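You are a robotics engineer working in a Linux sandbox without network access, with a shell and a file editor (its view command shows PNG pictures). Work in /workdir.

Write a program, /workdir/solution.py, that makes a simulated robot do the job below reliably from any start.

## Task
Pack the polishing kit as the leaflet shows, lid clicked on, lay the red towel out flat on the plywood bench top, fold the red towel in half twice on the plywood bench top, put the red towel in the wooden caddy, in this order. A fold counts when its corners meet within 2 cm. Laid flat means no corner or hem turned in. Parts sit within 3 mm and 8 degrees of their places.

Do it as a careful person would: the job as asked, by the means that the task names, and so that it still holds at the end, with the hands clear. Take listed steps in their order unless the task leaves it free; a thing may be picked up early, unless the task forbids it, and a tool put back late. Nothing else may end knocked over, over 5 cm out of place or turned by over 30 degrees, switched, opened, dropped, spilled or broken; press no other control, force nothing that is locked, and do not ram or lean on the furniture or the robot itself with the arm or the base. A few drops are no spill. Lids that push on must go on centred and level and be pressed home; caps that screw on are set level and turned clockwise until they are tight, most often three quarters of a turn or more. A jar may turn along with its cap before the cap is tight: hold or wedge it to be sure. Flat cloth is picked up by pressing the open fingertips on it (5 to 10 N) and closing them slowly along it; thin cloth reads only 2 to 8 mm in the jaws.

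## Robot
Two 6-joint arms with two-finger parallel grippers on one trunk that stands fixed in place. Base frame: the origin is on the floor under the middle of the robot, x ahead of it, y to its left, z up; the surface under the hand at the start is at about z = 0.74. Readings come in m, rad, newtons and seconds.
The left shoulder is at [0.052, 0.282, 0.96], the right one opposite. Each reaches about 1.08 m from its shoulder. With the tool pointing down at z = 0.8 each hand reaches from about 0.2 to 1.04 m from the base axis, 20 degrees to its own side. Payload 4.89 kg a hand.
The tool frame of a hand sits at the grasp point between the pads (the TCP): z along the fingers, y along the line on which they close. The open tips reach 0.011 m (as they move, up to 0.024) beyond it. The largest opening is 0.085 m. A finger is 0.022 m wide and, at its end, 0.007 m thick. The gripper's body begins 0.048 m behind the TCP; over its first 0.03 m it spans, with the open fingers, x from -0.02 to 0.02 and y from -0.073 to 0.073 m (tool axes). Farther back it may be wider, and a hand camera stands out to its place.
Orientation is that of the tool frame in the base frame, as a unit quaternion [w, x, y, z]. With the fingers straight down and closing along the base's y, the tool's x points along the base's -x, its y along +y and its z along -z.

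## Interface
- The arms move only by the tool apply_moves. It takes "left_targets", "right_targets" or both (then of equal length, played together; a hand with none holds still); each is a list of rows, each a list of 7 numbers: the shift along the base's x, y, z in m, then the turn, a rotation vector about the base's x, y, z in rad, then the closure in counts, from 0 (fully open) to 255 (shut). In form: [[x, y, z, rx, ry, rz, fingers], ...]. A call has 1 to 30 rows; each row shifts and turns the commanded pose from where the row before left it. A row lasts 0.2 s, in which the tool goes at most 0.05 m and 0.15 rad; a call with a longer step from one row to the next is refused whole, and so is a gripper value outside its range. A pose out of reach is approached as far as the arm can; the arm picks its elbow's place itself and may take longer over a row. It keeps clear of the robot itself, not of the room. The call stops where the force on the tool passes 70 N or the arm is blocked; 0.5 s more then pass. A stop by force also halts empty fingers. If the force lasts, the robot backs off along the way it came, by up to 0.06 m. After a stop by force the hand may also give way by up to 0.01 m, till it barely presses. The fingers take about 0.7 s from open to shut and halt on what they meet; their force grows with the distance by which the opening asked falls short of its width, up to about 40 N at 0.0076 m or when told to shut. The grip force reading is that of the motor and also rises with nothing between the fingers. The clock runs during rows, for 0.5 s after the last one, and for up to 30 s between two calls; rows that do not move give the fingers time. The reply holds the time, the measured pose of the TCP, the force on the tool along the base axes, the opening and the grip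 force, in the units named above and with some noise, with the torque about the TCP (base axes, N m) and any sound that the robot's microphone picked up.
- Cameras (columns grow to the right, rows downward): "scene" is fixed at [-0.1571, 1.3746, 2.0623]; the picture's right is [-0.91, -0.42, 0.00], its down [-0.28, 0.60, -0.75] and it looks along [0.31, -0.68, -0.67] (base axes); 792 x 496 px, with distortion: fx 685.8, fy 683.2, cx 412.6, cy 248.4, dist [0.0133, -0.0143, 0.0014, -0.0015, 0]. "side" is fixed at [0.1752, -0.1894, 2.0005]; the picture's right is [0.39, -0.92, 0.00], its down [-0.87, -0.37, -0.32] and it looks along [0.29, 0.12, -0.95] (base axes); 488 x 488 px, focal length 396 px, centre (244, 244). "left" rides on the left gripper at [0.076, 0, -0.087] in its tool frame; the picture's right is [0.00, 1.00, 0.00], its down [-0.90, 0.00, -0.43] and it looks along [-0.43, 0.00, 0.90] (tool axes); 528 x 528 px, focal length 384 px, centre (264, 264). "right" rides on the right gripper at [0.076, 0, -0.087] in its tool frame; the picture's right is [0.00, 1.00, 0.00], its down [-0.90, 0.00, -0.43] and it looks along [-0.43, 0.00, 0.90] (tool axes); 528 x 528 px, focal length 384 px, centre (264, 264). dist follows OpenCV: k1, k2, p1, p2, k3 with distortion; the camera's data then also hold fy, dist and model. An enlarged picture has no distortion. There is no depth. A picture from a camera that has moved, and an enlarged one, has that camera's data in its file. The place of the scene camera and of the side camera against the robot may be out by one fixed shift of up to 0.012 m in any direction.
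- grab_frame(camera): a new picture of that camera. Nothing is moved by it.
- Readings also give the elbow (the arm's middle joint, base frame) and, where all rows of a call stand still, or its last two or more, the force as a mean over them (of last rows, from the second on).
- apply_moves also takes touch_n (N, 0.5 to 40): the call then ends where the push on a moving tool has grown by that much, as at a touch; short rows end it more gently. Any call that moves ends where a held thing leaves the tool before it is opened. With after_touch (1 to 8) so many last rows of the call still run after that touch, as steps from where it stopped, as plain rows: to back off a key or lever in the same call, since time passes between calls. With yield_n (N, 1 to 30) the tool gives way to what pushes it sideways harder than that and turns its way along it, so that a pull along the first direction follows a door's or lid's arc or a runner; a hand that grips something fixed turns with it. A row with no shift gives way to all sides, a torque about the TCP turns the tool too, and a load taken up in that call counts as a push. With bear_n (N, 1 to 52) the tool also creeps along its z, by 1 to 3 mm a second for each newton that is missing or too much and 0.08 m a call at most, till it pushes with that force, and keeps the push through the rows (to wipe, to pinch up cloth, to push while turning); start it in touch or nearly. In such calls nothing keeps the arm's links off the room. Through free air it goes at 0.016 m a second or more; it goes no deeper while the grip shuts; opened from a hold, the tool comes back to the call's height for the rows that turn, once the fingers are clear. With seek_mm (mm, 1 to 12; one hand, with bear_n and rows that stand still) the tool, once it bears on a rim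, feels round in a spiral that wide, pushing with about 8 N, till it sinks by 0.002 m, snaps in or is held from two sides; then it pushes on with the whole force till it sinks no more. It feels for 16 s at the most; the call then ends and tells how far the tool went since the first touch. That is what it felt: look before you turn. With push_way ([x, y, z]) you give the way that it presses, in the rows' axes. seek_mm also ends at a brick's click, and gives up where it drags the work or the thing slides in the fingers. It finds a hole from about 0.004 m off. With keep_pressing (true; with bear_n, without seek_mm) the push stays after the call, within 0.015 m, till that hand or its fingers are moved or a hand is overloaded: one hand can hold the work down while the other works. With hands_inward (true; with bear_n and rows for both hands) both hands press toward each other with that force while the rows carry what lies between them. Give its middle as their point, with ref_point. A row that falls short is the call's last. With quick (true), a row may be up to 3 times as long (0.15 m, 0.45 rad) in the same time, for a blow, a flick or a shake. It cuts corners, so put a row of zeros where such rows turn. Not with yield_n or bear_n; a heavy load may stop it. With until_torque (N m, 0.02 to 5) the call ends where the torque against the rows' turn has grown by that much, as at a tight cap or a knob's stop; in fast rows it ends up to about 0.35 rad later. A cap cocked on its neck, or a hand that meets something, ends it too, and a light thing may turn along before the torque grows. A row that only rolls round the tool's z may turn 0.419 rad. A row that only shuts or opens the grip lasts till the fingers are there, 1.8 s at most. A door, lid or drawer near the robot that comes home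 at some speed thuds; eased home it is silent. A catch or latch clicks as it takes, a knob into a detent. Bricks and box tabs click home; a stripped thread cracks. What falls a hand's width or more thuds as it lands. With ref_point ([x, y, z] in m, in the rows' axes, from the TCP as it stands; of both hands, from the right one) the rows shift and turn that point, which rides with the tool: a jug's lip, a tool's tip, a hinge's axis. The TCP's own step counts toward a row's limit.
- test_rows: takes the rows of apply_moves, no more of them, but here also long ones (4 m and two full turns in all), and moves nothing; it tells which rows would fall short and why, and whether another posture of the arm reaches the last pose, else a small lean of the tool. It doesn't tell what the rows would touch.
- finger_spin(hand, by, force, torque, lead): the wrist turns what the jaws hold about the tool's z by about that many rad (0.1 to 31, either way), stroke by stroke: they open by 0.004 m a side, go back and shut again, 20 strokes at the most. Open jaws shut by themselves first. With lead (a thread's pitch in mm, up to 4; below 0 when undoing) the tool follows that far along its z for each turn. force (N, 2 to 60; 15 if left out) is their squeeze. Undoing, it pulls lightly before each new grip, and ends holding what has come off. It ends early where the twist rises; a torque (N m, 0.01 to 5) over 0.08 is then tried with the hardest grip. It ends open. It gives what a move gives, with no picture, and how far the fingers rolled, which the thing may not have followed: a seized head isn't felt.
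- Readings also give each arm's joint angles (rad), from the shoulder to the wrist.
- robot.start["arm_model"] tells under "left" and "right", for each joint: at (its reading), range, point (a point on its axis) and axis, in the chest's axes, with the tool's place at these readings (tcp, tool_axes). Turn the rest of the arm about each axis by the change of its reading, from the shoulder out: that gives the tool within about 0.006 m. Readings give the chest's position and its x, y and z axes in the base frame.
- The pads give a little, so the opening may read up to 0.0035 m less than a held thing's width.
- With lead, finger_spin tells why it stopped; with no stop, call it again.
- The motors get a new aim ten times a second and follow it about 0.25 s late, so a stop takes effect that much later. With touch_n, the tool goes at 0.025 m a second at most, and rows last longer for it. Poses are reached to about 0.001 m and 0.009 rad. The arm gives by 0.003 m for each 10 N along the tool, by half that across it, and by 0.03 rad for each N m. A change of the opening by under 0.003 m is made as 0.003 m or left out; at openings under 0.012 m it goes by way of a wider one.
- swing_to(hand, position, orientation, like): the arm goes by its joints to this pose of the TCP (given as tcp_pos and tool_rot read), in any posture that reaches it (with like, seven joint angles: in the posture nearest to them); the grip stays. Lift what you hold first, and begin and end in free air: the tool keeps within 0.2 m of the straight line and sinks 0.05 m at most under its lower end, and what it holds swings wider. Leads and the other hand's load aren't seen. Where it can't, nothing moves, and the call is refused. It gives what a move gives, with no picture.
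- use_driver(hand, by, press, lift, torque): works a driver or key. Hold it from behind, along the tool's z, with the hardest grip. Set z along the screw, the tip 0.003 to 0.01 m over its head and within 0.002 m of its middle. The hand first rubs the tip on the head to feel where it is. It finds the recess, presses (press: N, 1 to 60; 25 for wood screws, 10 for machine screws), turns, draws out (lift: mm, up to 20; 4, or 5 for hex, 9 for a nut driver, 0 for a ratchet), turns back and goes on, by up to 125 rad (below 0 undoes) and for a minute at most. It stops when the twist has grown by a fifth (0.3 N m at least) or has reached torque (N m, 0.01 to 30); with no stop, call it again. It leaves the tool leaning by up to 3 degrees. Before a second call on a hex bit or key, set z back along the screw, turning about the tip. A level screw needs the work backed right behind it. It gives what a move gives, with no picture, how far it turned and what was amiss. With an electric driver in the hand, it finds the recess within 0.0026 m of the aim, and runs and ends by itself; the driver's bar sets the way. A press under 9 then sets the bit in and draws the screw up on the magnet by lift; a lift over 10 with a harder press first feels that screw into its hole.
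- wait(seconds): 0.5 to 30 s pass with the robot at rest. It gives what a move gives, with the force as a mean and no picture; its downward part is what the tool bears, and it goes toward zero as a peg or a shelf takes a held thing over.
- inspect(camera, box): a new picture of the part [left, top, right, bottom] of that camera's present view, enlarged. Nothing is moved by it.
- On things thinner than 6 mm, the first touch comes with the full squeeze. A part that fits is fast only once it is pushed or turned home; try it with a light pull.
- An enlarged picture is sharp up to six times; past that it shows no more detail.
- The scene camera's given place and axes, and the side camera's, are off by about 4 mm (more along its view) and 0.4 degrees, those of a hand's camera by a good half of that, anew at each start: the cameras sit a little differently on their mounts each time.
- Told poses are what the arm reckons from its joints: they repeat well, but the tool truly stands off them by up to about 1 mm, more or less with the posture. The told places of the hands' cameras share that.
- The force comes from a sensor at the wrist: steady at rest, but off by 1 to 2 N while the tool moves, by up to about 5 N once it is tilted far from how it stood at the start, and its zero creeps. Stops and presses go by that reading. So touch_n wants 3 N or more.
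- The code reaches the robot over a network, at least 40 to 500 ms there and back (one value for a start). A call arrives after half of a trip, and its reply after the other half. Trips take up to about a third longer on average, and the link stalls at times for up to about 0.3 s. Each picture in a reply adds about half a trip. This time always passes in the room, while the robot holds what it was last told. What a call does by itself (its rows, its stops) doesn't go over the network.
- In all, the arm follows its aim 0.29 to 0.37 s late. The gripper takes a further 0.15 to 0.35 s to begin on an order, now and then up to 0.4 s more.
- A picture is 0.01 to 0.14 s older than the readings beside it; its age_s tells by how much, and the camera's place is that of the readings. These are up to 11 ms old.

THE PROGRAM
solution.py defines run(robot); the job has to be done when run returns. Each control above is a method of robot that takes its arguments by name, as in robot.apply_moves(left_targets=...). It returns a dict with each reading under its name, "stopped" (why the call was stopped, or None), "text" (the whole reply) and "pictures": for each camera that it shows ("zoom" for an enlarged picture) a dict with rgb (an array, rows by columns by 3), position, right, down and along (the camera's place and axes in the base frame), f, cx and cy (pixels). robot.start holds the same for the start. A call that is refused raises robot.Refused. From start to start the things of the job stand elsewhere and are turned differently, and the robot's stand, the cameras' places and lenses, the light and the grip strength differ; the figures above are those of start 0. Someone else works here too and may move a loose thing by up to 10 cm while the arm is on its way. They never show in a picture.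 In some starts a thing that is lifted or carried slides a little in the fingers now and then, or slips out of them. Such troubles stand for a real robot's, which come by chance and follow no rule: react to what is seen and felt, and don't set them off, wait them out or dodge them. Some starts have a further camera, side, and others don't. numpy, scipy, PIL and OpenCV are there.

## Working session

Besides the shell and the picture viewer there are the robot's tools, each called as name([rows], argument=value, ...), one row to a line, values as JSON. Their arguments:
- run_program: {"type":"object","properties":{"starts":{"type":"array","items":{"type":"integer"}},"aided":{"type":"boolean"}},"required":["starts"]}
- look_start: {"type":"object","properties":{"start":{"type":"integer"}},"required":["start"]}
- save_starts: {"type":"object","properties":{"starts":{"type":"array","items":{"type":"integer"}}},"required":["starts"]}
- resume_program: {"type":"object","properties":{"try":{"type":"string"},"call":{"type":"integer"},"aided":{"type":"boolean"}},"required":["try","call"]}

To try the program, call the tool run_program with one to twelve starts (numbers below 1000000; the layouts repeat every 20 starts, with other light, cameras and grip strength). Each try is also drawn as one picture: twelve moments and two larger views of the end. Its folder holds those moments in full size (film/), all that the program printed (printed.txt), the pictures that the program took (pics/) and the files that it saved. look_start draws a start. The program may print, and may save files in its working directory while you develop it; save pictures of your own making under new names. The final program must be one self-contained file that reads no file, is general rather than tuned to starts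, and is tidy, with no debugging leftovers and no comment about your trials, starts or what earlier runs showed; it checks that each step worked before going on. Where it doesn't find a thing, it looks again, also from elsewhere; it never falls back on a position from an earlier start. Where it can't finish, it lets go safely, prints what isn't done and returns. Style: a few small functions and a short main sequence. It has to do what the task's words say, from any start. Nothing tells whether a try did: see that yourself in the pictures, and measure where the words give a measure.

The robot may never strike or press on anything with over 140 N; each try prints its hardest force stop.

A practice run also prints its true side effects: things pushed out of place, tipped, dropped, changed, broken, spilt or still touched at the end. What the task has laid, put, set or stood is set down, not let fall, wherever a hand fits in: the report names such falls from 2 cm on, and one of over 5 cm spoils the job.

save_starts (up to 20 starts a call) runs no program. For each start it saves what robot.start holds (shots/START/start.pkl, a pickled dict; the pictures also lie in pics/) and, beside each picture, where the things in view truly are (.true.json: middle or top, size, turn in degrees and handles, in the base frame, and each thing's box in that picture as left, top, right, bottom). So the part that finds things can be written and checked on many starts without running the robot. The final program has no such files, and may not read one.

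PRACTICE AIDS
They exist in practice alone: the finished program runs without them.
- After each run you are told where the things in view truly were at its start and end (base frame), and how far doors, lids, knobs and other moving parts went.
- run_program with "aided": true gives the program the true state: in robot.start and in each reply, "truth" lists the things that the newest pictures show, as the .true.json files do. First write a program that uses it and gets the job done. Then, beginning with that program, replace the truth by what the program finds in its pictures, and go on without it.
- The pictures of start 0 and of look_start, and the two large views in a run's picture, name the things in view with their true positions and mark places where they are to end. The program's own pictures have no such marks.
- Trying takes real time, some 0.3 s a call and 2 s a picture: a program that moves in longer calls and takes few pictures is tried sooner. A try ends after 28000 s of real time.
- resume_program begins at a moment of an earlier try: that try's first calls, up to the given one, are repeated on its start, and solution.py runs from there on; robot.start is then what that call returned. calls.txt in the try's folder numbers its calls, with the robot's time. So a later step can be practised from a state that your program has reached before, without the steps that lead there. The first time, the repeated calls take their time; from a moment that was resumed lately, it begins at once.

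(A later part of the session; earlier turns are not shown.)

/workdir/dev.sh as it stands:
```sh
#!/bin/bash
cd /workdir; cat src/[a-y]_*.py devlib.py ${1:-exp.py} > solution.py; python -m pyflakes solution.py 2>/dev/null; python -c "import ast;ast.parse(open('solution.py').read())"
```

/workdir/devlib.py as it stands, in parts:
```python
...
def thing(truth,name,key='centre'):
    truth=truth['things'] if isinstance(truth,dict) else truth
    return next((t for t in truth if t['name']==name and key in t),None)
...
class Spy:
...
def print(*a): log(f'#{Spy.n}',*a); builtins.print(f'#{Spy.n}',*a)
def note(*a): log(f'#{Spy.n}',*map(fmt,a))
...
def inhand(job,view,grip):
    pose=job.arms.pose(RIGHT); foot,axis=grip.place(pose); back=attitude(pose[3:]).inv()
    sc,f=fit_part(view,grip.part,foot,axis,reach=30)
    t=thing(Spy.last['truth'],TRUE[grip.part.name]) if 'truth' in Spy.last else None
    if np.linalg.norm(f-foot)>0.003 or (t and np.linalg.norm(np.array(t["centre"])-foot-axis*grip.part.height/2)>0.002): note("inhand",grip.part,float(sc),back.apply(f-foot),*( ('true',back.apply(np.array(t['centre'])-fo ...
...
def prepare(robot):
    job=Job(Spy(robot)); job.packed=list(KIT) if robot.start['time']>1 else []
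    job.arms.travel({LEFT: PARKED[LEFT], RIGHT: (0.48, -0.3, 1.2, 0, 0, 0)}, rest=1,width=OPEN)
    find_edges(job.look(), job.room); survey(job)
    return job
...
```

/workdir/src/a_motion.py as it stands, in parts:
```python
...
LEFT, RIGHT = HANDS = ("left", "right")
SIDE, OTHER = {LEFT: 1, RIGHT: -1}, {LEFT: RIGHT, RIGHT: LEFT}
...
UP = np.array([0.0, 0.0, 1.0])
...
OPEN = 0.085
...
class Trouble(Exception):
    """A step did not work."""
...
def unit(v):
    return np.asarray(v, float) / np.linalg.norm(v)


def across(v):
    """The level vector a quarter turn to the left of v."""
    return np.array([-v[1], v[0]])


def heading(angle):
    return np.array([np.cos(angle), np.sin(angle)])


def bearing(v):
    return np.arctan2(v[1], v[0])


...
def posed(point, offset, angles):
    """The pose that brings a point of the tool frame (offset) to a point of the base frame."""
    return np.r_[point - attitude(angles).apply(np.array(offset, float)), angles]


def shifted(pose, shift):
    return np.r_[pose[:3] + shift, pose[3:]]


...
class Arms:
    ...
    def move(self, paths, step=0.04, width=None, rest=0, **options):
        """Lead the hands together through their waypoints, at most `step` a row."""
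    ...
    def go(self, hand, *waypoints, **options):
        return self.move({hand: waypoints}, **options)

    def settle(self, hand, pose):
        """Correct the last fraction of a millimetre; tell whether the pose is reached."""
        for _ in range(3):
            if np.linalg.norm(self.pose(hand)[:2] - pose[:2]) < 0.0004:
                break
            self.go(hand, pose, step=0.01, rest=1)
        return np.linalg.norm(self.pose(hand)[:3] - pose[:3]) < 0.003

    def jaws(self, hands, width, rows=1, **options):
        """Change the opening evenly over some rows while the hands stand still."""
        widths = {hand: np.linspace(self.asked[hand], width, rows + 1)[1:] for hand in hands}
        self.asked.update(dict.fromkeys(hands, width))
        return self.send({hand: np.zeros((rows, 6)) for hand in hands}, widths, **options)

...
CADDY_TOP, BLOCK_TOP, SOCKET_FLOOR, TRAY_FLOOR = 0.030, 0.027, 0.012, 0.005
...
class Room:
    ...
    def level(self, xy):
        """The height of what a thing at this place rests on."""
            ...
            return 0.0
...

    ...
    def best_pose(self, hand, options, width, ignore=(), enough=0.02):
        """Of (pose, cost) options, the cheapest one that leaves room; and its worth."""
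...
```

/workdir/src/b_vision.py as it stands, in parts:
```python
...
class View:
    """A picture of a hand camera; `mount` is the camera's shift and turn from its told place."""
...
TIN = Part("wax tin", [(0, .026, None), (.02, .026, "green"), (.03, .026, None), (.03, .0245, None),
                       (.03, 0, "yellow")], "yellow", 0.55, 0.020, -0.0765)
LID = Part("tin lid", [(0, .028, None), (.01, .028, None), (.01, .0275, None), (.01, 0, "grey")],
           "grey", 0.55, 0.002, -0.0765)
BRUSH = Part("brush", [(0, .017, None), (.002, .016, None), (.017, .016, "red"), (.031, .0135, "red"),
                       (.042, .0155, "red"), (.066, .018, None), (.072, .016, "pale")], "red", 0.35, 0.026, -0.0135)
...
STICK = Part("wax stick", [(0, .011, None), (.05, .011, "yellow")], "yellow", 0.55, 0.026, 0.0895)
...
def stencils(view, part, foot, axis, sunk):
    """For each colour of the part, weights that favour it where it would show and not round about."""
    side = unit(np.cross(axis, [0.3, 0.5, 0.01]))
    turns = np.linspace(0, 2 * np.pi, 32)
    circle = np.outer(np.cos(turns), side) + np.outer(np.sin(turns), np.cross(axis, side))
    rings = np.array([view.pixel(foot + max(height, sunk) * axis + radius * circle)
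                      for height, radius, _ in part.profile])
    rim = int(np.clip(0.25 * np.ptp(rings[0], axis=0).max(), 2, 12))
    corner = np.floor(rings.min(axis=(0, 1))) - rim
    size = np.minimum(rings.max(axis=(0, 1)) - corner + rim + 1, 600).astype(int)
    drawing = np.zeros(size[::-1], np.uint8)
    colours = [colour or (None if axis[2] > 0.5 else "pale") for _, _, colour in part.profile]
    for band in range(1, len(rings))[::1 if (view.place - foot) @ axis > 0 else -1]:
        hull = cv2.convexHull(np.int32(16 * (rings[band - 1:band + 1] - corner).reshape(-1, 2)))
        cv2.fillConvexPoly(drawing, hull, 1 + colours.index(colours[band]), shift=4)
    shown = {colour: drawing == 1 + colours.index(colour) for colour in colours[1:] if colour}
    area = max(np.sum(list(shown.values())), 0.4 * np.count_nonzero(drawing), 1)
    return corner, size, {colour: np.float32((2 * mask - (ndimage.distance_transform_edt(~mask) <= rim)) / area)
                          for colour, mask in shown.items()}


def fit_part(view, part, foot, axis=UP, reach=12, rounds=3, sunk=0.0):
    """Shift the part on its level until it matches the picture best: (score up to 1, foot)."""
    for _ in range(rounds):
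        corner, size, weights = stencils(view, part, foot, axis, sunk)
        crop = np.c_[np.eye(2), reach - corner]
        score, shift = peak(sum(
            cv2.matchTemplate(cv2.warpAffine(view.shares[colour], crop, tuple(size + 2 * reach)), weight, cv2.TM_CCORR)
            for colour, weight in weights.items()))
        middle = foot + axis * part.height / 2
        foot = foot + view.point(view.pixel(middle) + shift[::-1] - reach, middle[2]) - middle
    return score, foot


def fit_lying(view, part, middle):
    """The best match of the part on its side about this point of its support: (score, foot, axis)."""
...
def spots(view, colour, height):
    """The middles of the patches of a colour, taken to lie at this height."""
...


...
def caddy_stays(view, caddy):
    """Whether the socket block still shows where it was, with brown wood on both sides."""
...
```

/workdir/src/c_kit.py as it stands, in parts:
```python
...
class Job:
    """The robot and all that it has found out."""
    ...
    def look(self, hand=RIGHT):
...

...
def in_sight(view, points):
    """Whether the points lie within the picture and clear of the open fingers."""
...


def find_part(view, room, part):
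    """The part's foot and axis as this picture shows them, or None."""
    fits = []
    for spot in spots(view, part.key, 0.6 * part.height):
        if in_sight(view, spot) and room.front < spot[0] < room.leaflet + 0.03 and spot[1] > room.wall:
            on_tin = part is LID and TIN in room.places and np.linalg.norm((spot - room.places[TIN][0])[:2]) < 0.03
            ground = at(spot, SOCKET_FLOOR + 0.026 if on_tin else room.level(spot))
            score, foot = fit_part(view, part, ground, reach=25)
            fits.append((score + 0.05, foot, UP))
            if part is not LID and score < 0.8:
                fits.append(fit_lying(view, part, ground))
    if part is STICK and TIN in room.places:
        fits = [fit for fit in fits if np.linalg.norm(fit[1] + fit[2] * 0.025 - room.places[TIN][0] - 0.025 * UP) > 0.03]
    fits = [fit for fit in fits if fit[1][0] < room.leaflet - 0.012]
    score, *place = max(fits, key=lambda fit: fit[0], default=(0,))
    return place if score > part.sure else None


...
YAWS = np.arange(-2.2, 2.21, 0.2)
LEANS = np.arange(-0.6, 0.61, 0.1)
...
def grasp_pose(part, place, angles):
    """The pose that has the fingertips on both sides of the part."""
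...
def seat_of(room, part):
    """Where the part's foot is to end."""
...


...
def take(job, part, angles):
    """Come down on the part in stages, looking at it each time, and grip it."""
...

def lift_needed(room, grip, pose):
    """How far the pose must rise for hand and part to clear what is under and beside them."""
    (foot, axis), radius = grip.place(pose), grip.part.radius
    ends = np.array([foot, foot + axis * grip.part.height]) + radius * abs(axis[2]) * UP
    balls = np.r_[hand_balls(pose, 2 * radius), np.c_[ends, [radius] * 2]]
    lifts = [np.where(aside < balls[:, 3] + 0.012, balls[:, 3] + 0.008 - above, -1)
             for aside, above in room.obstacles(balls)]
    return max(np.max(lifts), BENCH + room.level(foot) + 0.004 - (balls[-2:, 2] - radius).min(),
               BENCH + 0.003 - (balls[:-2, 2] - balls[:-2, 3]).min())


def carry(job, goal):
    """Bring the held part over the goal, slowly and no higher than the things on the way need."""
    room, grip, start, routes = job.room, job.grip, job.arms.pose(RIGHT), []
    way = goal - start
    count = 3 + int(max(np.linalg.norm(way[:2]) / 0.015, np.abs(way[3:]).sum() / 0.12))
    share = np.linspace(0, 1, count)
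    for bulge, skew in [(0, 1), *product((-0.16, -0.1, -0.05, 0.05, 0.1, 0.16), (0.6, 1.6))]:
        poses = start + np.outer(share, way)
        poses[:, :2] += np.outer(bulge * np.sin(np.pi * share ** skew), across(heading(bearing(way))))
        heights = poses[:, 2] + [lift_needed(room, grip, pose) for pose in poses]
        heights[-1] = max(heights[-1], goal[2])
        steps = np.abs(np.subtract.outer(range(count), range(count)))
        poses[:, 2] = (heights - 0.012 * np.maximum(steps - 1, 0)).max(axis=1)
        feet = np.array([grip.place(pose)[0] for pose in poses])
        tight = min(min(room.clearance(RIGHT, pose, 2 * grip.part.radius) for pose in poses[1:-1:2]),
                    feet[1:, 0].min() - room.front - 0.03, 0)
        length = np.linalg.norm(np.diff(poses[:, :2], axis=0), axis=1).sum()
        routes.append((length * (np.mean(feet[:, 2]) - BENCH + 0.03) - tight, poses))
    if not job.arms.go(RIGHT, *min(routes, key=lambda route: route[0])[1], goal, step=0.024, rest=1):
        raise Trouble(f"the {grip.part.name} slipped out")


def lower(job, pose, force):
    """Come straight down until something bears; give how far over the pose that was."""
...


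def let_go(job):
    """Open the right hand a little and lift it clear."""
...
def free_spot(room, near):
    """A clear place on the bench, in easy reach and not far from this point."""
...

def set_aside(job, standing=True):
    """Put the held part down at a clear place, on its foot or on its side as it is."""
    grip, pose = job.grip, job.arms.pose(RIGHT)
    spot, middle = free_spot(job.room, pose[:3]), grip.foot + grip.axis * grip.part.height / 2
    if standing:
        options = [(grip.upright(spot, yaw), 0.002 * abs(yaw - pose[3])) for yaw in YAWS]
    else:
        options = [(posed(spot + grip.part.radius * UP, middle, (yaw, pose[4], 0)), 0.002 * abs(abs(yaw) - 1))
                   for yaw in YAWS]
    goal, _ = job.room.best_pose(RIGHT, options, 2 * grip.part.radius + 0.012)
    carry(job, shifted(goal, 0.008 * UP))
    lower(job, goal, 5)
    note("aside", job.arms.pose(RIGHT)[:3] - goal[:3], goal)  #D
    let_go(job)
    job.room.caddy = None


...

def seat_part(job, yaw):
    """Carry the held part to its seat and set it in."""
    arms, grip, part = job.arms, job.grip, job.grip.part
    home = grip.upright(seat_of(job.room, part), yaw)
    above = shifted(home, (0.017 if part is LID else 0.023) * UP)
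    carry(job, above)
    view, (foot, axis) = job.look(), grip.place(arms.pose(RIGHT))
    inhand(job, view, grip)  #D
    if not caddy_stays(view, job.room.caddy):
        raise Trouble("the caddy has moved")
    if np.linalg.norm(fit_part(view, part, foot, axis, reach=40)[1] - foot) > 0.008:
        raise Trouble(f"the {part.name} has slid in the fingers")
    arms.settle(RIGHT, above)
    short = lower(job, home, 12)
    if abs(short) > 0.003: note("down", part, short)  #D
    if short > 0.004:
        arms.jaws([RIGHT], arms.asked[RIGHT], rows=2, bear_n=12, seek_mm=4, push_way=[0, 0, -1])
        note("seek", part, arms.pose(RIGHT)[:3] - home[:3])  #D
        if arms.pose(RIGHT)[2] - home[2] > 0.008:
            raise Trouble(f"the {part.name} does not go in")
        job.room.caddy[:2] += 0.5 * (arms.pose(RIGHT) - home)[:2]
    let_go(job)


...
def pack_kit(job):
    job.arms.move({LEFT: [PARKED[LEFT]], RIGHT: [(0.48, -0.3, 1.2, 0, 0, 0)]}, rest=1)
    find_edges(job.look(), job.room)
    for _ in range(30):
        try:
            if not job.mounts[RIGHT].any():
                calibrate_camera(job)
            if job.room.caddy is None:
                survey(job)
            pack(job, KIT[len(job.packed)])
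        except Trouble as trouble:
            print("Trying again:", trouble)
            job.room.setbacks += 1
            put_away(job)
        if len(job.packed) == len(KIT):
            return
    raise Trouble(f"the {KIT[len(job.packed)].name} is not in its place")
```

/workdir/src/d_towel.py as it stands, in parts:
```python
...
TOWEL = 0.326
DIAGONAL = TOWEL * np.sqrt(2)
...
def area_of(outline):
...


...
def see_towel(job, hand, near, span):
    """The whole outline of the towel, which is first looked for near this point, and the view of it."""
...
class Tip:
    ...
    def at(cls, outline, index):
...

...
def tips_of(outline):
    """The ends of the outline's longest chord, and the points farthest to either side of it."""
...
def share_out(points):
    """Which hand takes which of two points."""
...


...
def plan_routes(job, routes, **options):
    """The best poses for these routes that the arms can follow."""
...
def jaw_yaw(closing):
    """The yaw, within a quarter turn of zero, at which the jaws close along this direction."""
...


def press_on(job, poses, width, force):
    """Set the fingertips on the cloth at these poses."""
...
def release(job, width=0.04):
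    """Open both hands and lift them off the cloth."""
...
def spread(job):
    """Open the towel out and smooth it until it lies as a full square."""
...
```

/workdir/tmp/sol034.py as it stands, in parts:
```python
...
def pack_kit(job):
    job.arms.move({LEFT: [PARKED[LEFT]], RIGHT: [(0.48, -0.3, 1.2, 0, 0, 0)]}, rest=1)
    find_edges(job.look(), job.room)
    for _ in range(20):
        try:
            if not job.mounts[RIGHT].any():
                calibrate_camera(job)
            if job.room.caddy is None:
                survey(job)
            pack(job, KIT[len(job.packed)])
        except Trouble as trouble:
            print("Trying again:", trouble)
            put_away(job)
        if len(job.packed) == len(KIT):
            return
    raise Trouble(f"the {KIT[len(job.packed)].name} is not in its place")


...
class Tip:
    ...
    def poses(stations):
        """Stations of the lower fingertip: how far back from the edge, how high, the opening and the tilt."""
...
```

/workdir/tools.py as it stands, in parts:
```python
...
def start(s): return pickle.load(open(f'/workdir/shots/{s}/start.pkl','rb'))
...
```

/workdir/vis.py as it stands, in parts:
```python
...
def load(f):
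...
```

View /workdir/tmp/sheet.png

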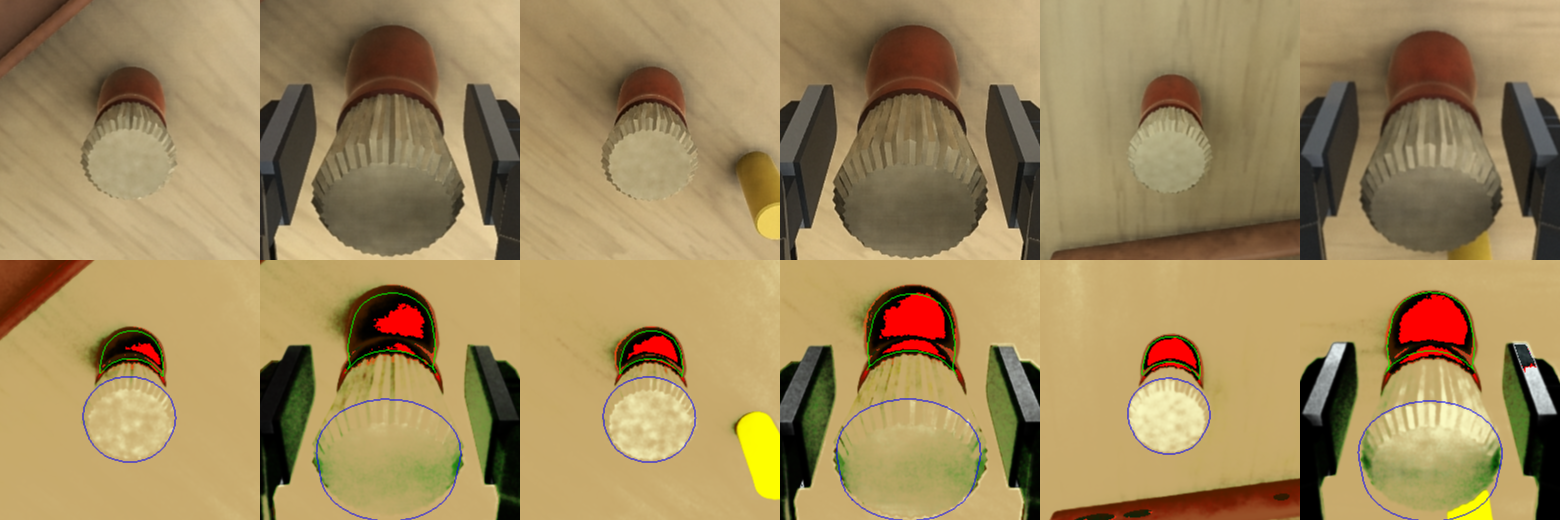

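```bash
cd /workdir && cat > tmp/br3.py <<'P'
from vis import *
import glob as _g
B={60:(0.563,-0.15),62:(0.794,-0.154),63:(0.646,-0.088),64:(0.836,-0.128),65:(0.717,-0.243),66:(0.691,-0.214),67:(0.864,-0.079),68:(0.534,-0.042),69:(0.986,-0.274),61:(0.739,-0.043)}
for s,b in B.items():
    row=[]
    for f in sorted(_g.glob(f'/workdir/runs/054_start{s}/pics/*right.png'))[1:]:
        if int(f[-13:-10])>(107 if s==65 else 74): break
        v=View(load(f)); foot=at(b)
        if in_sight(v,foot+0.03*UP):
            sc,ft=fit_part(v,BRUSH,foot,reach=25); ly=fit_lying(v,BRUSH,foot)[0]
            if sc<ly+0.15: row.append(f'{f[-13:-10]} d{np.linalg.norm(v.place-foot)*100:.0f} {sc:.2f}/{ly:.2f}')
    print(s,*row,sep=' | ')
P
./py tmp/br3.py; ls runs/054_start65/pics | grep right.png | sed -n 2,18p | cut -c1-3 | tr '\n' ' '
```

```text
60
62 | 054 d23 0.44/0.37
63 | 053 d18 0.29/0.36
64
65
66
67 | 008 d27 0.46/0.35 | 011 d24 0.22/0.24 | 019 d27 0.37/0.34
68
69 | 002 d80 0.46/0.32
61 | 008 d23 0.38/0.28 | 011 d27 0.44/0.34 | 021 d20 0.46/0.39
002 005 008 011 014 016 019 022 027 032 035 037 040 048 055 071 073 
```

```bash
cd /workdir && python - <<'P'
import re
f='src/b_vision.py'; s=open(f).read()
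old=s[s.index("    shown = {colour: drawing"):s.index("def fit_part")]
new='''    shown = {colour: drawing == 1 + colours.index(colour) for colour in colours[1:] if colour}
    trust = {colour: PALE if colour == "pale" else 1 for colour in shown}        # pale things turn grey in the shade
    area = max(sum(trust[colour] * mask.sum() for colour, mask in shown.items()), FLOOR * np.count_nonzero(drawing), 1)
    return corner, size, {colour: np.float32((2 * mask - (ndimage.distance_transform_edt(~mask) <= rim)) * trust[colour] / area)
                          for colour, mask in shown.items()}


PALE, FLOOR = 0.25, 0.4
'''
open(f,'w').write(s.replace(old,new))
P
cat > tmp/br4.py <<'P'
import vis
from vis import *
import glob as _g
B={60:(0.563,-0.15),62:(0.794,-0.154),63:(0.646,-0.088),64:(0.836,-0.128),65:(0.717,-0.243),66:(0.691,-0.214),67:(0.864,-0.079),68:(0.534,-0.042),69:(0.986,-0.274),61:(0.739,-0.043)}
V=[]
for s,b in B.items():
    for f in sorted(_g.glob(f'/workdir/runs/054_start{s}/pics/*right.png'))[1:]:
        if int(f[-13:-10])>{60:106,62:96,63:98,64:95,65:132,66:85,67:96,68:91,69:80,61:97}[s]: break
        v=View(load(f)); foot=at(b)
        if in_sight(v,foot+0.03*UP): V.append((s,f[-13:-10],v,foot))
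print(len(V))
for vis.PALE,vis.FLOOR in [(1,.4),(.5,.3),(.25,.25),(.12,.2)]:
    R=np.array([(fit_part(v,BRUSH,foot,reach=25)[0],fit_lying(v,BRUSH,foot)[0],np.linalg.norm(v.place-foot)) for s,n,v,foot in V])
    print(vis.PALE,'up pct',np.percentile(R[:,0],[0,3,10,50]).round(2),'margin',np.percentile(R[:,0]-R[:,1],[0,3,10,50]).round(2),'near',R[R[:,2]<0.17,0].min().round(2),[V[i][:2] for i in np.argsort(R[:,0]-R[:,1])[:4]])
P
./py tmp/br4.py; grep -l "stand brush" runs/*/log.txt runs/*/printed.txt 2>/dev/null
```

```text
78
1 up pct [0.2  0.22 0.31 0.6 ] margin [-0.13 -0.09 -0.03  0.23] near 0.2 [(65, '117'), (60, '090'), (69, '080'), (63, '053')]
0.5 up pct [0.28 0.31 0.39 0.62] margin [-0.15 -0.06  0.01  0.22] near 0.28 [(65, '117'), (60, '090'), (60, '106'), (63, '098')]
0.25 up pct [0.35 0.4  0.47 0.64] margin [-0.12 -0.01  0.03  0.21] near 0.39 [(65, '117'), (63, '098'), (61, '011'), (65, '132')]
0.12 up pct [0.39 0.49 0.52 0.66] margin [-0.07  0.01  0.08  0.22] near 0.49 [(65, '117'), (61, '011'), (65, '132'), (63, '098')]
runs/048_start22/log.txt
runs/049_start27/log.txt
runs/014_start17/printed.txt
runs/014_start2/printed.txt
runs/014_start23/printed.txt
```

```bash
cd /workdir && grep -h "stand brush\|DROP brush" runs/048_start22/log.txt runs/014_start{17,2,23}/printed.txt | cut -c1-150 | head; cat > tmp/br5.py <<'P'
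import vis
from vis import *
import glob as _g
vis.PALE,vis.FLOOR=.15,.22
for r in ('014_start17','014_start2','014_start23'):
    row=[]
    for f in sorted(_g.glob(f'/workdir/runs/{r}/pics/*right.png'))[1:]:
        v=View(load(f)); fits=[]
        for spot in spots(v,'red',0.04):
            if in_sight(v,spot) and spot[1]>-0.35: fits.append((fit_lying(v,BRUSH,at(spot))[0],fit_part(v,BRUSH,at(spot),reach=25)[0],np.linalg.norm(v.place-spot)))
        if fits and (m:=max(fits))[0]>m[1] and m[0]>0.3: row.append(f'{f[-13:-10]} d{m[2]*100:.0f} {m[0]:.2f}/{m[1]:.2f}')
    print(r,*row,sep=' | ')
P
./py tmp/br5.py
```

```text
#113 DROP brush 15 18
#117 stand brush [ 0.6  -0.21  0.78] [-0.2  -0.98  0.  ] -0.002 [ 0.59 -0.24  0.79  1.37 -0.    0.  ]
#125 stand brush [ 0.6  -0.21  0.78] [-0.21 -0.98  0.  ] -0.002 [ 0.59 -0.24  0.79 -1.78 -0.    0.  ]
#135 stand brush [ 0.6  -0.21  0.78] [-0.25 -0.97  0.  ] -0.001 [ 0.59 -0.24  0.79 -1.82 -0.    0.  ]
#145 stand brush [ 0.59 -0.21  0.78] [-0.2  -0.98  0.  ] -0.001 [ 0.59 -0.24  0.79 -1.77 -0.    0.  ]
#155 stand brush [ 0.59 -0.21  0.78] [-0.2  -0.98  0.  ] -0.001 [ 0.58 -0.24  0.79 -1.77 -0.    0.  ]
#165 stand brush [ 0.58 -0.21  0.78] [-0.2  -0.98  0.  ] -0.001 [ 0.58 -0.24  0.79  1.37 -0.    0.  ]
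#173 stand brush [ 0.58 -0.21  0.78] [-0.2  -0.98  0.  ] -0.001 [ 0.58 -0.24  0.79  1.37 -0.    0.  ]
#179 stand brush [ 0.58 -0.21  0.78] [-0.2  -0.98  0.  ] -0.001 [ 0.58 -0.24  0.79 -1.77 -0.    0.  ]
#189 stand brush [ 0.58 -0.21  0.78] [-0.2  -0.98  0.  ] -0.001 [ 0.57 -0.24  0.79  1.37 -0.    0.  ]
014_start17 | 035 d57 0.75/0.17 | 037 d50 0.67/0.18 | 040 d27 0.54/0.49 | 042 d24 0.54/0.51 | 063 d56 0.75/0.17 | 065 d23 0.71/0.25 | 068 d19 0.68/0.42 | 081 d56 0.75/0.16 | 083 d60 0.68/0.20 | 118 d17 0.60/0.21 | 121 d13 0.52/0.16 | 148 d18 0.75/0.01 | 150 d14 0.71/0.04 | 154 d56 0.75/0.16 | 157 d18 0.73/-0.12 | 159 d14 0.70/0.04 | 163 d56 0.76/0.17 | 166 d18 0.72/-0.12 | 168 d14 0.71/0.04 | 172 d57 0.75/0.17 | 175 d18 0.73/0.01 | 177 d14 0.71/0.06 | 181 d56 0.75/0.17 | 183 d18 0.73/-0.11 | 186 d14 0.71/0.06 | 190 d57 0.75/0.17 | 192 d18 0.73/-0.12 | 194 d14 0.70/0.06 | 199 d56 0.76/0.18 | 201 d18 0.73/-0.13 | 203 d14 0.71/0.05 | 208 d56 0.75/0.17 | 210 d18 0.74/-0.11 | 212 d14 0.70/0.06 | 216 d57 0.76/0.17 | 219 d18 0.73/-0.12 | 221 d14 0.71/0.05 | 225 d56 0.75/0.18 | 227 d18 0.74/0.01 | 229 d14 0.70/0.05 | 234 d56 0.76/0.17 | 236 d18 0.73/0.01 | 238 d14 0.71/0.04 | 242 d56 0.76/0.18 | 245 d18 0.74/0.01 | 247 d14 0.71/0.06 | 251 d56 0.76/0.18 | 253 d18 0.73/0.01 | 255 d14 0.71/0.04 | 260 d56 0.75/0.18 | 262 d18 0.73/0.01 | 264 d14 0.71/0.07 | 268 d56 0.76/0.17 | 270 d18 0.74/0.01 | 272 d14 0.70/0.05 | 277 d56 0.76/0.18 | 279 d18 0.73/0.01 | 281 d14 0.71/0.05 | 285 d56 0.76/0.17 | 288 d18 0.73/0.01 | 290 d14 0.71/0.05 | 294 d57 0.76/0.17 | 296 d18 0.73/0.01 | 298 d14 0.71/0.05
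014_start2 | 011 d24 0.34/0.22 | 031 d57 0.61/0.33 | 034 d28 0.63/0.42 | 036 d25 0.62/0.52 | 050 d57 0.62/0.32 | 053 d20 0.71/0.19 | 055 d16 0.70/0.16 | 063 d10 0.68/0.09 | 072 d57 0.61/0.32 | 074 d61 0.61/0.36 | 138 d19 0.69/0.16 | 143 d57 0.58/0.32 | 145 d19 0.68/0.15 | 150 d57 0.61/0.33 | 152 d19 0.68/0.16 | 156 d57 0.61/0.32 | 159 d19 0.68/0.14 | 163 d57 0.61/0.31 | 166 d19 0.68/0.16 | 170 d57 0.60/0.32 | 172 d19 0.70/0.16 | 177 d57 0.61/0.31 | 179 d19 0.68/0.15 | 184 d57 0.61/0.31 | 186 d19 0.77/0.14 | 188 d16 0.68/0.33 | 195 d11 0.65/0.57 | 204 d59 0.71/0.28 | 206 d18 0.75/0.63 | 208 d15 0.71/0.68 | 219 d59 0.72/0.30 | 221 d18 0.75/0.62 | 223 d15 0.70/0.68 | 231 d59 0.71/0.29 | 233 d18 0.76/0.61 | 235 d15 0.70/0.67 | 246 d59 0.71/0.28 | 248 d18 0.76/0.63 | 250 d15 0.70/0.67 | 261 d59 0.72/0.27 | 263 d18 0.76/0.63 | 265 d15 0.70/0.67 | 274 d59 0.72/0.29 | 276 d18 0.76/0.62 | 278 d15 0.71/0.68 | 288 d59 0.72/0.28 | 290 d18 0.75/0.62 | 292 d15 0.71/0.68 | 300 d59 0.71/0.30 | 302 d18 0.76/0.61 | 304 d15 0.70/0.67 | 312 d59 0.72/0.28 | 315 d18 0.76/0.62 | 317 d15 0.70/0.67 | 327 d59 0.72/0.27 | 329 d18 0.75/0.62 | 331 d15 0.70/0.67
014_start23 | 035 d56 0.58/0.24 | 037 d49 0.80/0.03 | 049 d13 0.34/0.26 | 060 d56 0.58/0.25 | 063 d49 0.80/0.04 | 065 d26 0.70/0.36 | 081 d56 0.58/0.22 | 083 d60 0.59/0.42 | 117 d17 0.77/0.25 | 119 d13 0.69/0.10 | 122 d7 0.35/0.06 | 144 d17 0.61/0.11 | 146 d13 0.59/0.31 | 153 d56 0.60/0.23 | 155 d49 0.80/0.02 | 157 d48 0.68/0.01 | 159 d18 0.64/0.00 | 164 d56 0.59/0.22 | 166 d19 0.68/0.12 | 171 d56 0.57/0.23 | 173 d49 0.79/0.02 | 175 d48 0.66/0.01 | 177 d18 0.64/0.05 | 182 d56 0.59/0.21 | 184 d19 0.68/0.12 | 188 d56 0.59/0.21 | 191 d19 0.68/0.13 | 195 d55 0.60/0.21 | 197 d49 0.79/0.03 | 199 d48 0.67/0.01 | 202 d18 0.63/0.00 | 206 d56 0.59/0.23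 | 208 d19 0.68/0.12 | 213 d56 0.59/0.22 | 215 d49 0.79/0.02 | 217 d48 0.67/0.01 | 219 d18 0.63/0.00 | 223 d56 0.60/0.22 | 226 d49 0.80/0.03 | 228 d48 0.67/0.01 | 230 d18 0.63/0.00 | 234 d56 0.59/0.20 | 236 d19 0.68/0.11 | 241 d56 0.58/0.23 | 243 d19 0.68/0.12 | 247 d56 0.59/0.21 | 250 d19 0.68/0.12 | 254 d56 0.59/0.21 | 256 d49 0.79/0.04 | 258 d48 0.68/0.01 | 260 d56 0.57/0.41 | 263 d41 0.79/0.06 | 267 d56 0.59/0.23 | 269 d19 0.68/0.12 | 273 d56 0.59/0.21 | 276 d49 0.79/0.03 | 278 d48 0.67/0.01 | 280 d18 0.63/0.00 | 284 d56 0.59/0.23 | 286 d19 0.68/0.09 | 291 d56 0.59/0.24 | 293 d18 0.65/0.05
```

```bash
cd /workdir
cat > tmp/ed.py <<'P'
def sub(f,old,new):
    f='/workdir/src/'+f; s=open(f).read(); assert s.count(old)==1,(f,s.count(old),old[:60]); open(f,'w').write(s.replace(old,new))
def between(f,a,b,new):
    g='/workdir/src/'+f; s=open(g).read(); i=s.index(a); j=s.index(b,i) if b else len(s); open(g,'w').write(s[:i]+new+s[j:])
P
cat > tmp/e1.py <<'P'
from ed import *
between('b_vision.py',"    trust = {colour","def fit_part",'''    trust = {colour: 0.25 if colour == "pale" else 1 for colour in shown}   # bristles turn grey in the shade
    area = max(sum(trust[colour] * shown[colour].sum() for colour in shown), 0.3 * np.count_nonzero(drawing), 1)
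    return corner, size, {
        colour: np.float32((2 * mask - (ndimage.distance_transform_edt(~mask) <= rim)) * trust[colour] / area)
        for colour, mask in shown.items()}


''')
between('c_kit.py','def find_part','    if part is STICK','''def find_part(view, room, part):
    """The part's foot and axis as this picture shows them, or None; once seen, it is taken to keep its posture."""
    fits, upright = [], room.places[part][1][2] if part in room.places else None
    for spot in spots(view, part.key, 0.6 * part.height):
        if in_sight(view, spot) and room.front < spot[0] < room.leaflet + 0.03 and spot[1] > room.wall:
            on_tin = part is LID and TIN in room.places and np.linalg.norm((spot - room.places[TIN][0])[:2]) < 0.03
            ground = at(spot, SOCKET_FLOOR + 0.026 if on_tin else room.level(spot))
            if upright != 0:
                fits.append((*fit_part(view, part, ground, reach=25), UP))
            if upright != 1 and part is not LID:
                fits.append(fit_lying(view, part, ground))
''')
sub('c_kit.py','key=lambda fit: fit[0], default=(0,))','key=lambda fit: fit[0] + 0.05 * fit[2][2], default=(0,))')
between('c_kit.py','def lift_needed','    balls = np.r_[hand','''def lift_needed(room, grip, pose):
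    """How far the pose must rise for hand and part to clear what is under them, even if the part slides down."""
    (foot, axis), part, radius = grip.place(pose), grip.part, grip.part.radius
    slide = min(0.016, part.height - part.grip)
    ends = np.array([foot, foot + axis * part.height]) + (radius * abs(axis[2]) - slide) * UP
''')
sub('c_kit.py','''    if not job.arms.go(RIGHT, *min(routes, key=lambda route: route[0])[1], goal, step=0.024, rest=1):
''','''    _, poses = min(routes, key=lambda route: route[0])
    if not (job.arms.go(RIGHT, *poses, step=0.024, rest=1) and job.arms.settle(RIGHT, poses[-1])):
''')
sub('c_kit.py','''        heights[-1] = max(heights[-1], goal[2])
''','')
between('c_kit.py','def set_aside','def seat_part','''def grasps_along(part, place, leans):
    """Poses with these leans that take a fallen part by its sides."""
    yaws = [yaw for yaw in bearing(place[1]) + np.pi * np.arange(-1, 2) if abs(yaw) < 2.3]
    return [grasp_pose(part, place, (yaw, lean, 0)) for yaw, lean in product(yaws, leans)]


def righting_grasp(room, part, place):
    """The best pose for taking a fallen part so that the hand can tip it upright, and its worth."""
    options = [(pose, 0) for pose in grasps_along(part, place, (1.07, -0.5))
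               if pose[4] * heading(pose[3]) @ place[1][:2] > 0]
    return room.best_pose(RIGHT, options, 2 * part.radius + 0.016, [part], enough=0.01)


def set_aside(job, standing=True):
    """Put the held part down at a clear place: on its foot, or on its side so that it can be stood up from there."""
    room, grip, pose = job.room, job.grip, job.arms.pose(RIGHT)
    spot, middle = free_spot(room, pose[:3]), grip.foot + grip.axis * grip.part.height / 2
    if standing:
        options = [(grip.upright(spot, yaw), 0.002 * abs(yaw - pose[3])) for yaw in YAWS]
    else:
        goals = [posed(spot + grip.part.radius * UP, middle, (yaw, pose[4], 0)) for yaw in YAWS]
        options = [(goal, 0.001 * abs(goal[3]) - 2 * righting_grasp(room, grip.part, grip.place(goal))[1])
                   for goal in goals]
    goal, _ = room.best_pose(RIGHT, options, 2 * grip.part.radius + 0.012)
    carry(job, goal)
    lower(job, goal, 5)
    note("aside", job.arms.pose(RIGHT)[:3] - goal[:3], goal)  #D
    let_go(job)
    room.caddy = None


def stand_up(job, part):
    """Stand a fallen part on its foot, or else lay it where there is room to do that."""
    room, place = job.room, job.room.places[part]
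    pose, worth = righting_grasp(room, part, place)
    if worth < 0.004:
        options = [(pose, 0.02 * abs(pose[4])) for pose in grasps_along(part, place, LEANS)]
        pose, _ = room.best_pose(RIGHT, options, 2 * part.radius + 0.016, [part])
    note("stand", part, place[0], place[1], worth, pose)  #D
    take(job, part, pose[3:])
    set_aside(job, standing=worth >= 0.004)


''')
between('c_kit.py','def seat_part','    short = lower','''def seat_part(job, yaw):
    """Carry the held part to its seat and set it in."""
    arms, part = job.arms, job.grip.part
    home = job.grip.upright(seat_of(job.room, part), yaw)
    carry(job, home)
    view = job.look()
    inhand(job, view, job.grip)  #D
    if not caddy_stays(view, job.room.caddy):
        raise Trouble("the caddy has moved")
''')
sub('c_kit.py','for _ in range(30):','for _ in range(20):')
P
cd tmp && python e1.py && cd .. && cat > tmp/t65.py <<'P'
from vis import *
for n in ('019','022','027','032','035'):
    v=View(load('054_65:'+n)); print(n,[np.round(x,3) for x in fit_part(v,TIN,at((0.897,-0.293)),reach=25)],[np.round(s,3) for s in spots(v,'yellow',0.03)][:3])
P
./py tmp/t65.py
```

```text
019 [np.float32(0.927), array([ 0.894, -0.296,  0.74 ])] [array([ 0.892, -0.296,  0.77 ]), array([ 1.078, -0.217,  0.77 ]), array([ 1.133, -0.397,  0.77 ])]
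022 [np.float32(0.93), array([ 0.894, -0.296,  0.74 ])] [array([ 0.892, -0.296,  0.77 ]), array([ 1.098, -0.211,  0.77 ]), array([ 1.177, -0.412,  0.77 ])]
027 [np.float32(0.005), array([ 0.899, -0.308,  0.74 ])] [array([ 0.943, -0.261,  0.77 ])]
032 [np.float32(0.788), array([ 0.941, -0.256,  0.74 ])] [array([ 0.702, -0.173,  0.77 ]), array([ 0.94 , -0.256,  0.77 ]), array([ 1.055, -0.228,  0.77 ])]
035 [np.float32(0.0), array([ 0.814, -0.319,  0.74 ])] []
```

```bash
cd /workdir && cat > exp_pinch.py <<'E'
SET=[(0.035,0.04,7,0),(0.04,0.048,7,0),(0.045,0.055,7,0),(0.052,0.065,7,0),(0.045,0.055,11,0),(0.05,0.05,7,1)]
def pinch_trials(robot):
    job=prepare(robot); arms=job.arms; rng=np.random.default_rng(int(robot.start['right_tcp_pos'][0]*1e4))
    spread(job); res={}
    for k in range(18):
        inset,width,force,along=S=SET[k%6]
        outline,_=see_towel(job,LEFT,job.room.home(),DIAGONAL); ends=tips_of(outline)[(k//6)%2]
        spots=share_out([tip.inset(inset+rng.uniform(-.003,.003))+rng.uniform(-.003,.003,2) for tip in ends]); chord=spots[LEFT]-spots[RIGHT]
        yaw=jaw_yaw(chord if along else across(chord))
        plan=plan_routes(job,{h:[(at(spots[h]),yaw)] for h in HANDS}); poses={h:plan[h][0] for h in HANDS}
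        press_on(job,poses,width,force)
        for _ in range(3):
            arms.asked.update({h:min(OPEN,max(0.0,arms.width(h))) for h in HANDS})
            if arms.jaws(HANDS,0.0,rows=9,bear_n=force,push_way=[0,0,-1]): break
        w0=[round(arms.width(h)*1e4) for h in HANDS]
        arms.move({h:[shifted(poses[h],0.01*UP),shifted(poses[h],np.r_[0.002*SIDE[h]*unit(chord),0.03])] for h in HANDS},step=0.015,rest=1)
        w1=[round(arms.width(h)*1e4) for h in HANDS]; f=[round(float(np.linalg.norm(arms.force(h)[:2]))) for h in HANDS]
        arms.move({h:[shifted(poses[h],0.005*UP)] for h in HANDS},step=0.015); release(job)
        outline,_=see_towel(job,LEFT,job.room.home(),DIAGONAL); a=area_of(outline)/TOWEL**2
        res.setdefault(k%6,[]).append(f'{w0[0]}>{w1[0]} {w0[1]}>{w1[1]} f{max(f)} a{a*100:.0f}')
        note(k,res[k%6][-1])
        try: spread(job)
        except Trouble as t: print(t); break
    for k,v in res.items(): builtins.print(k,*v,sep=' | ')
real_carry=carry; DROPPED=set()
def drop_carry(job,goal):
    part=job.grip.part
    if part in DROPPED or part.height<0.04: return real_carry(job,goal)
    DROPPED.add(part); arms=job.arms; go=arms.go
    def cut(hand,*w,**o):
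        k=int(RNG.integers(1,max(2,len(w)//2))); last=w[k-1].copy(); last[4]+=RNG.choice([-0.45,0.45]); last[3]+=RNG.uniform(-.5,.5)
        go(hand,*w[:k-1],last,**o); arms.jaws([RIGHT],arms.width(RIGHT)+0.02,rows=2); job.grip=None
        note('DROP',part,k,len(w)); return False
    arms.go=cut
    try: real_carry(job,goal)
    finally: del arms.go
def begin(job): pass
def run(robot):
    global RNG,carry
    c=thing(robot.start['truth'],'red towel')['centre']
    if any(np.hypot(c[0]-x,c[1]-y)<0.002 for x,y in PINCHERS): return pinch_trials(robot)
    RNG=np.random.default_rng(int(robot.start['pictures']['right']['rgb'].sum())); carry=drop_carry
    job=Job(Spy(robot))
    try: pack_kit(job)
    except Trouble as t: print('FAILED',t)
E
python - <<'P' >> exp_pinch.py
import json
P=[]
for n in (1,7,8,11):
    tr=json.load(open(f'/workdir/shots/{n}/pics/000_scene.true.json')); tr=tr['things'] if isinstance(tr,dict) else tr
    P.append(next(t['centre'][:2] for t in tr if t['name']=='red towel'))
print('PINCHERS=',P)
P
tail -1 exp_pinch.py; ./dev.sh exp_pinch.py
```

```text
PINCHERS= [[0.634, 0.195], [0.695, 0.205], [0.719, 0.257], [0.668, 0.24]]
```

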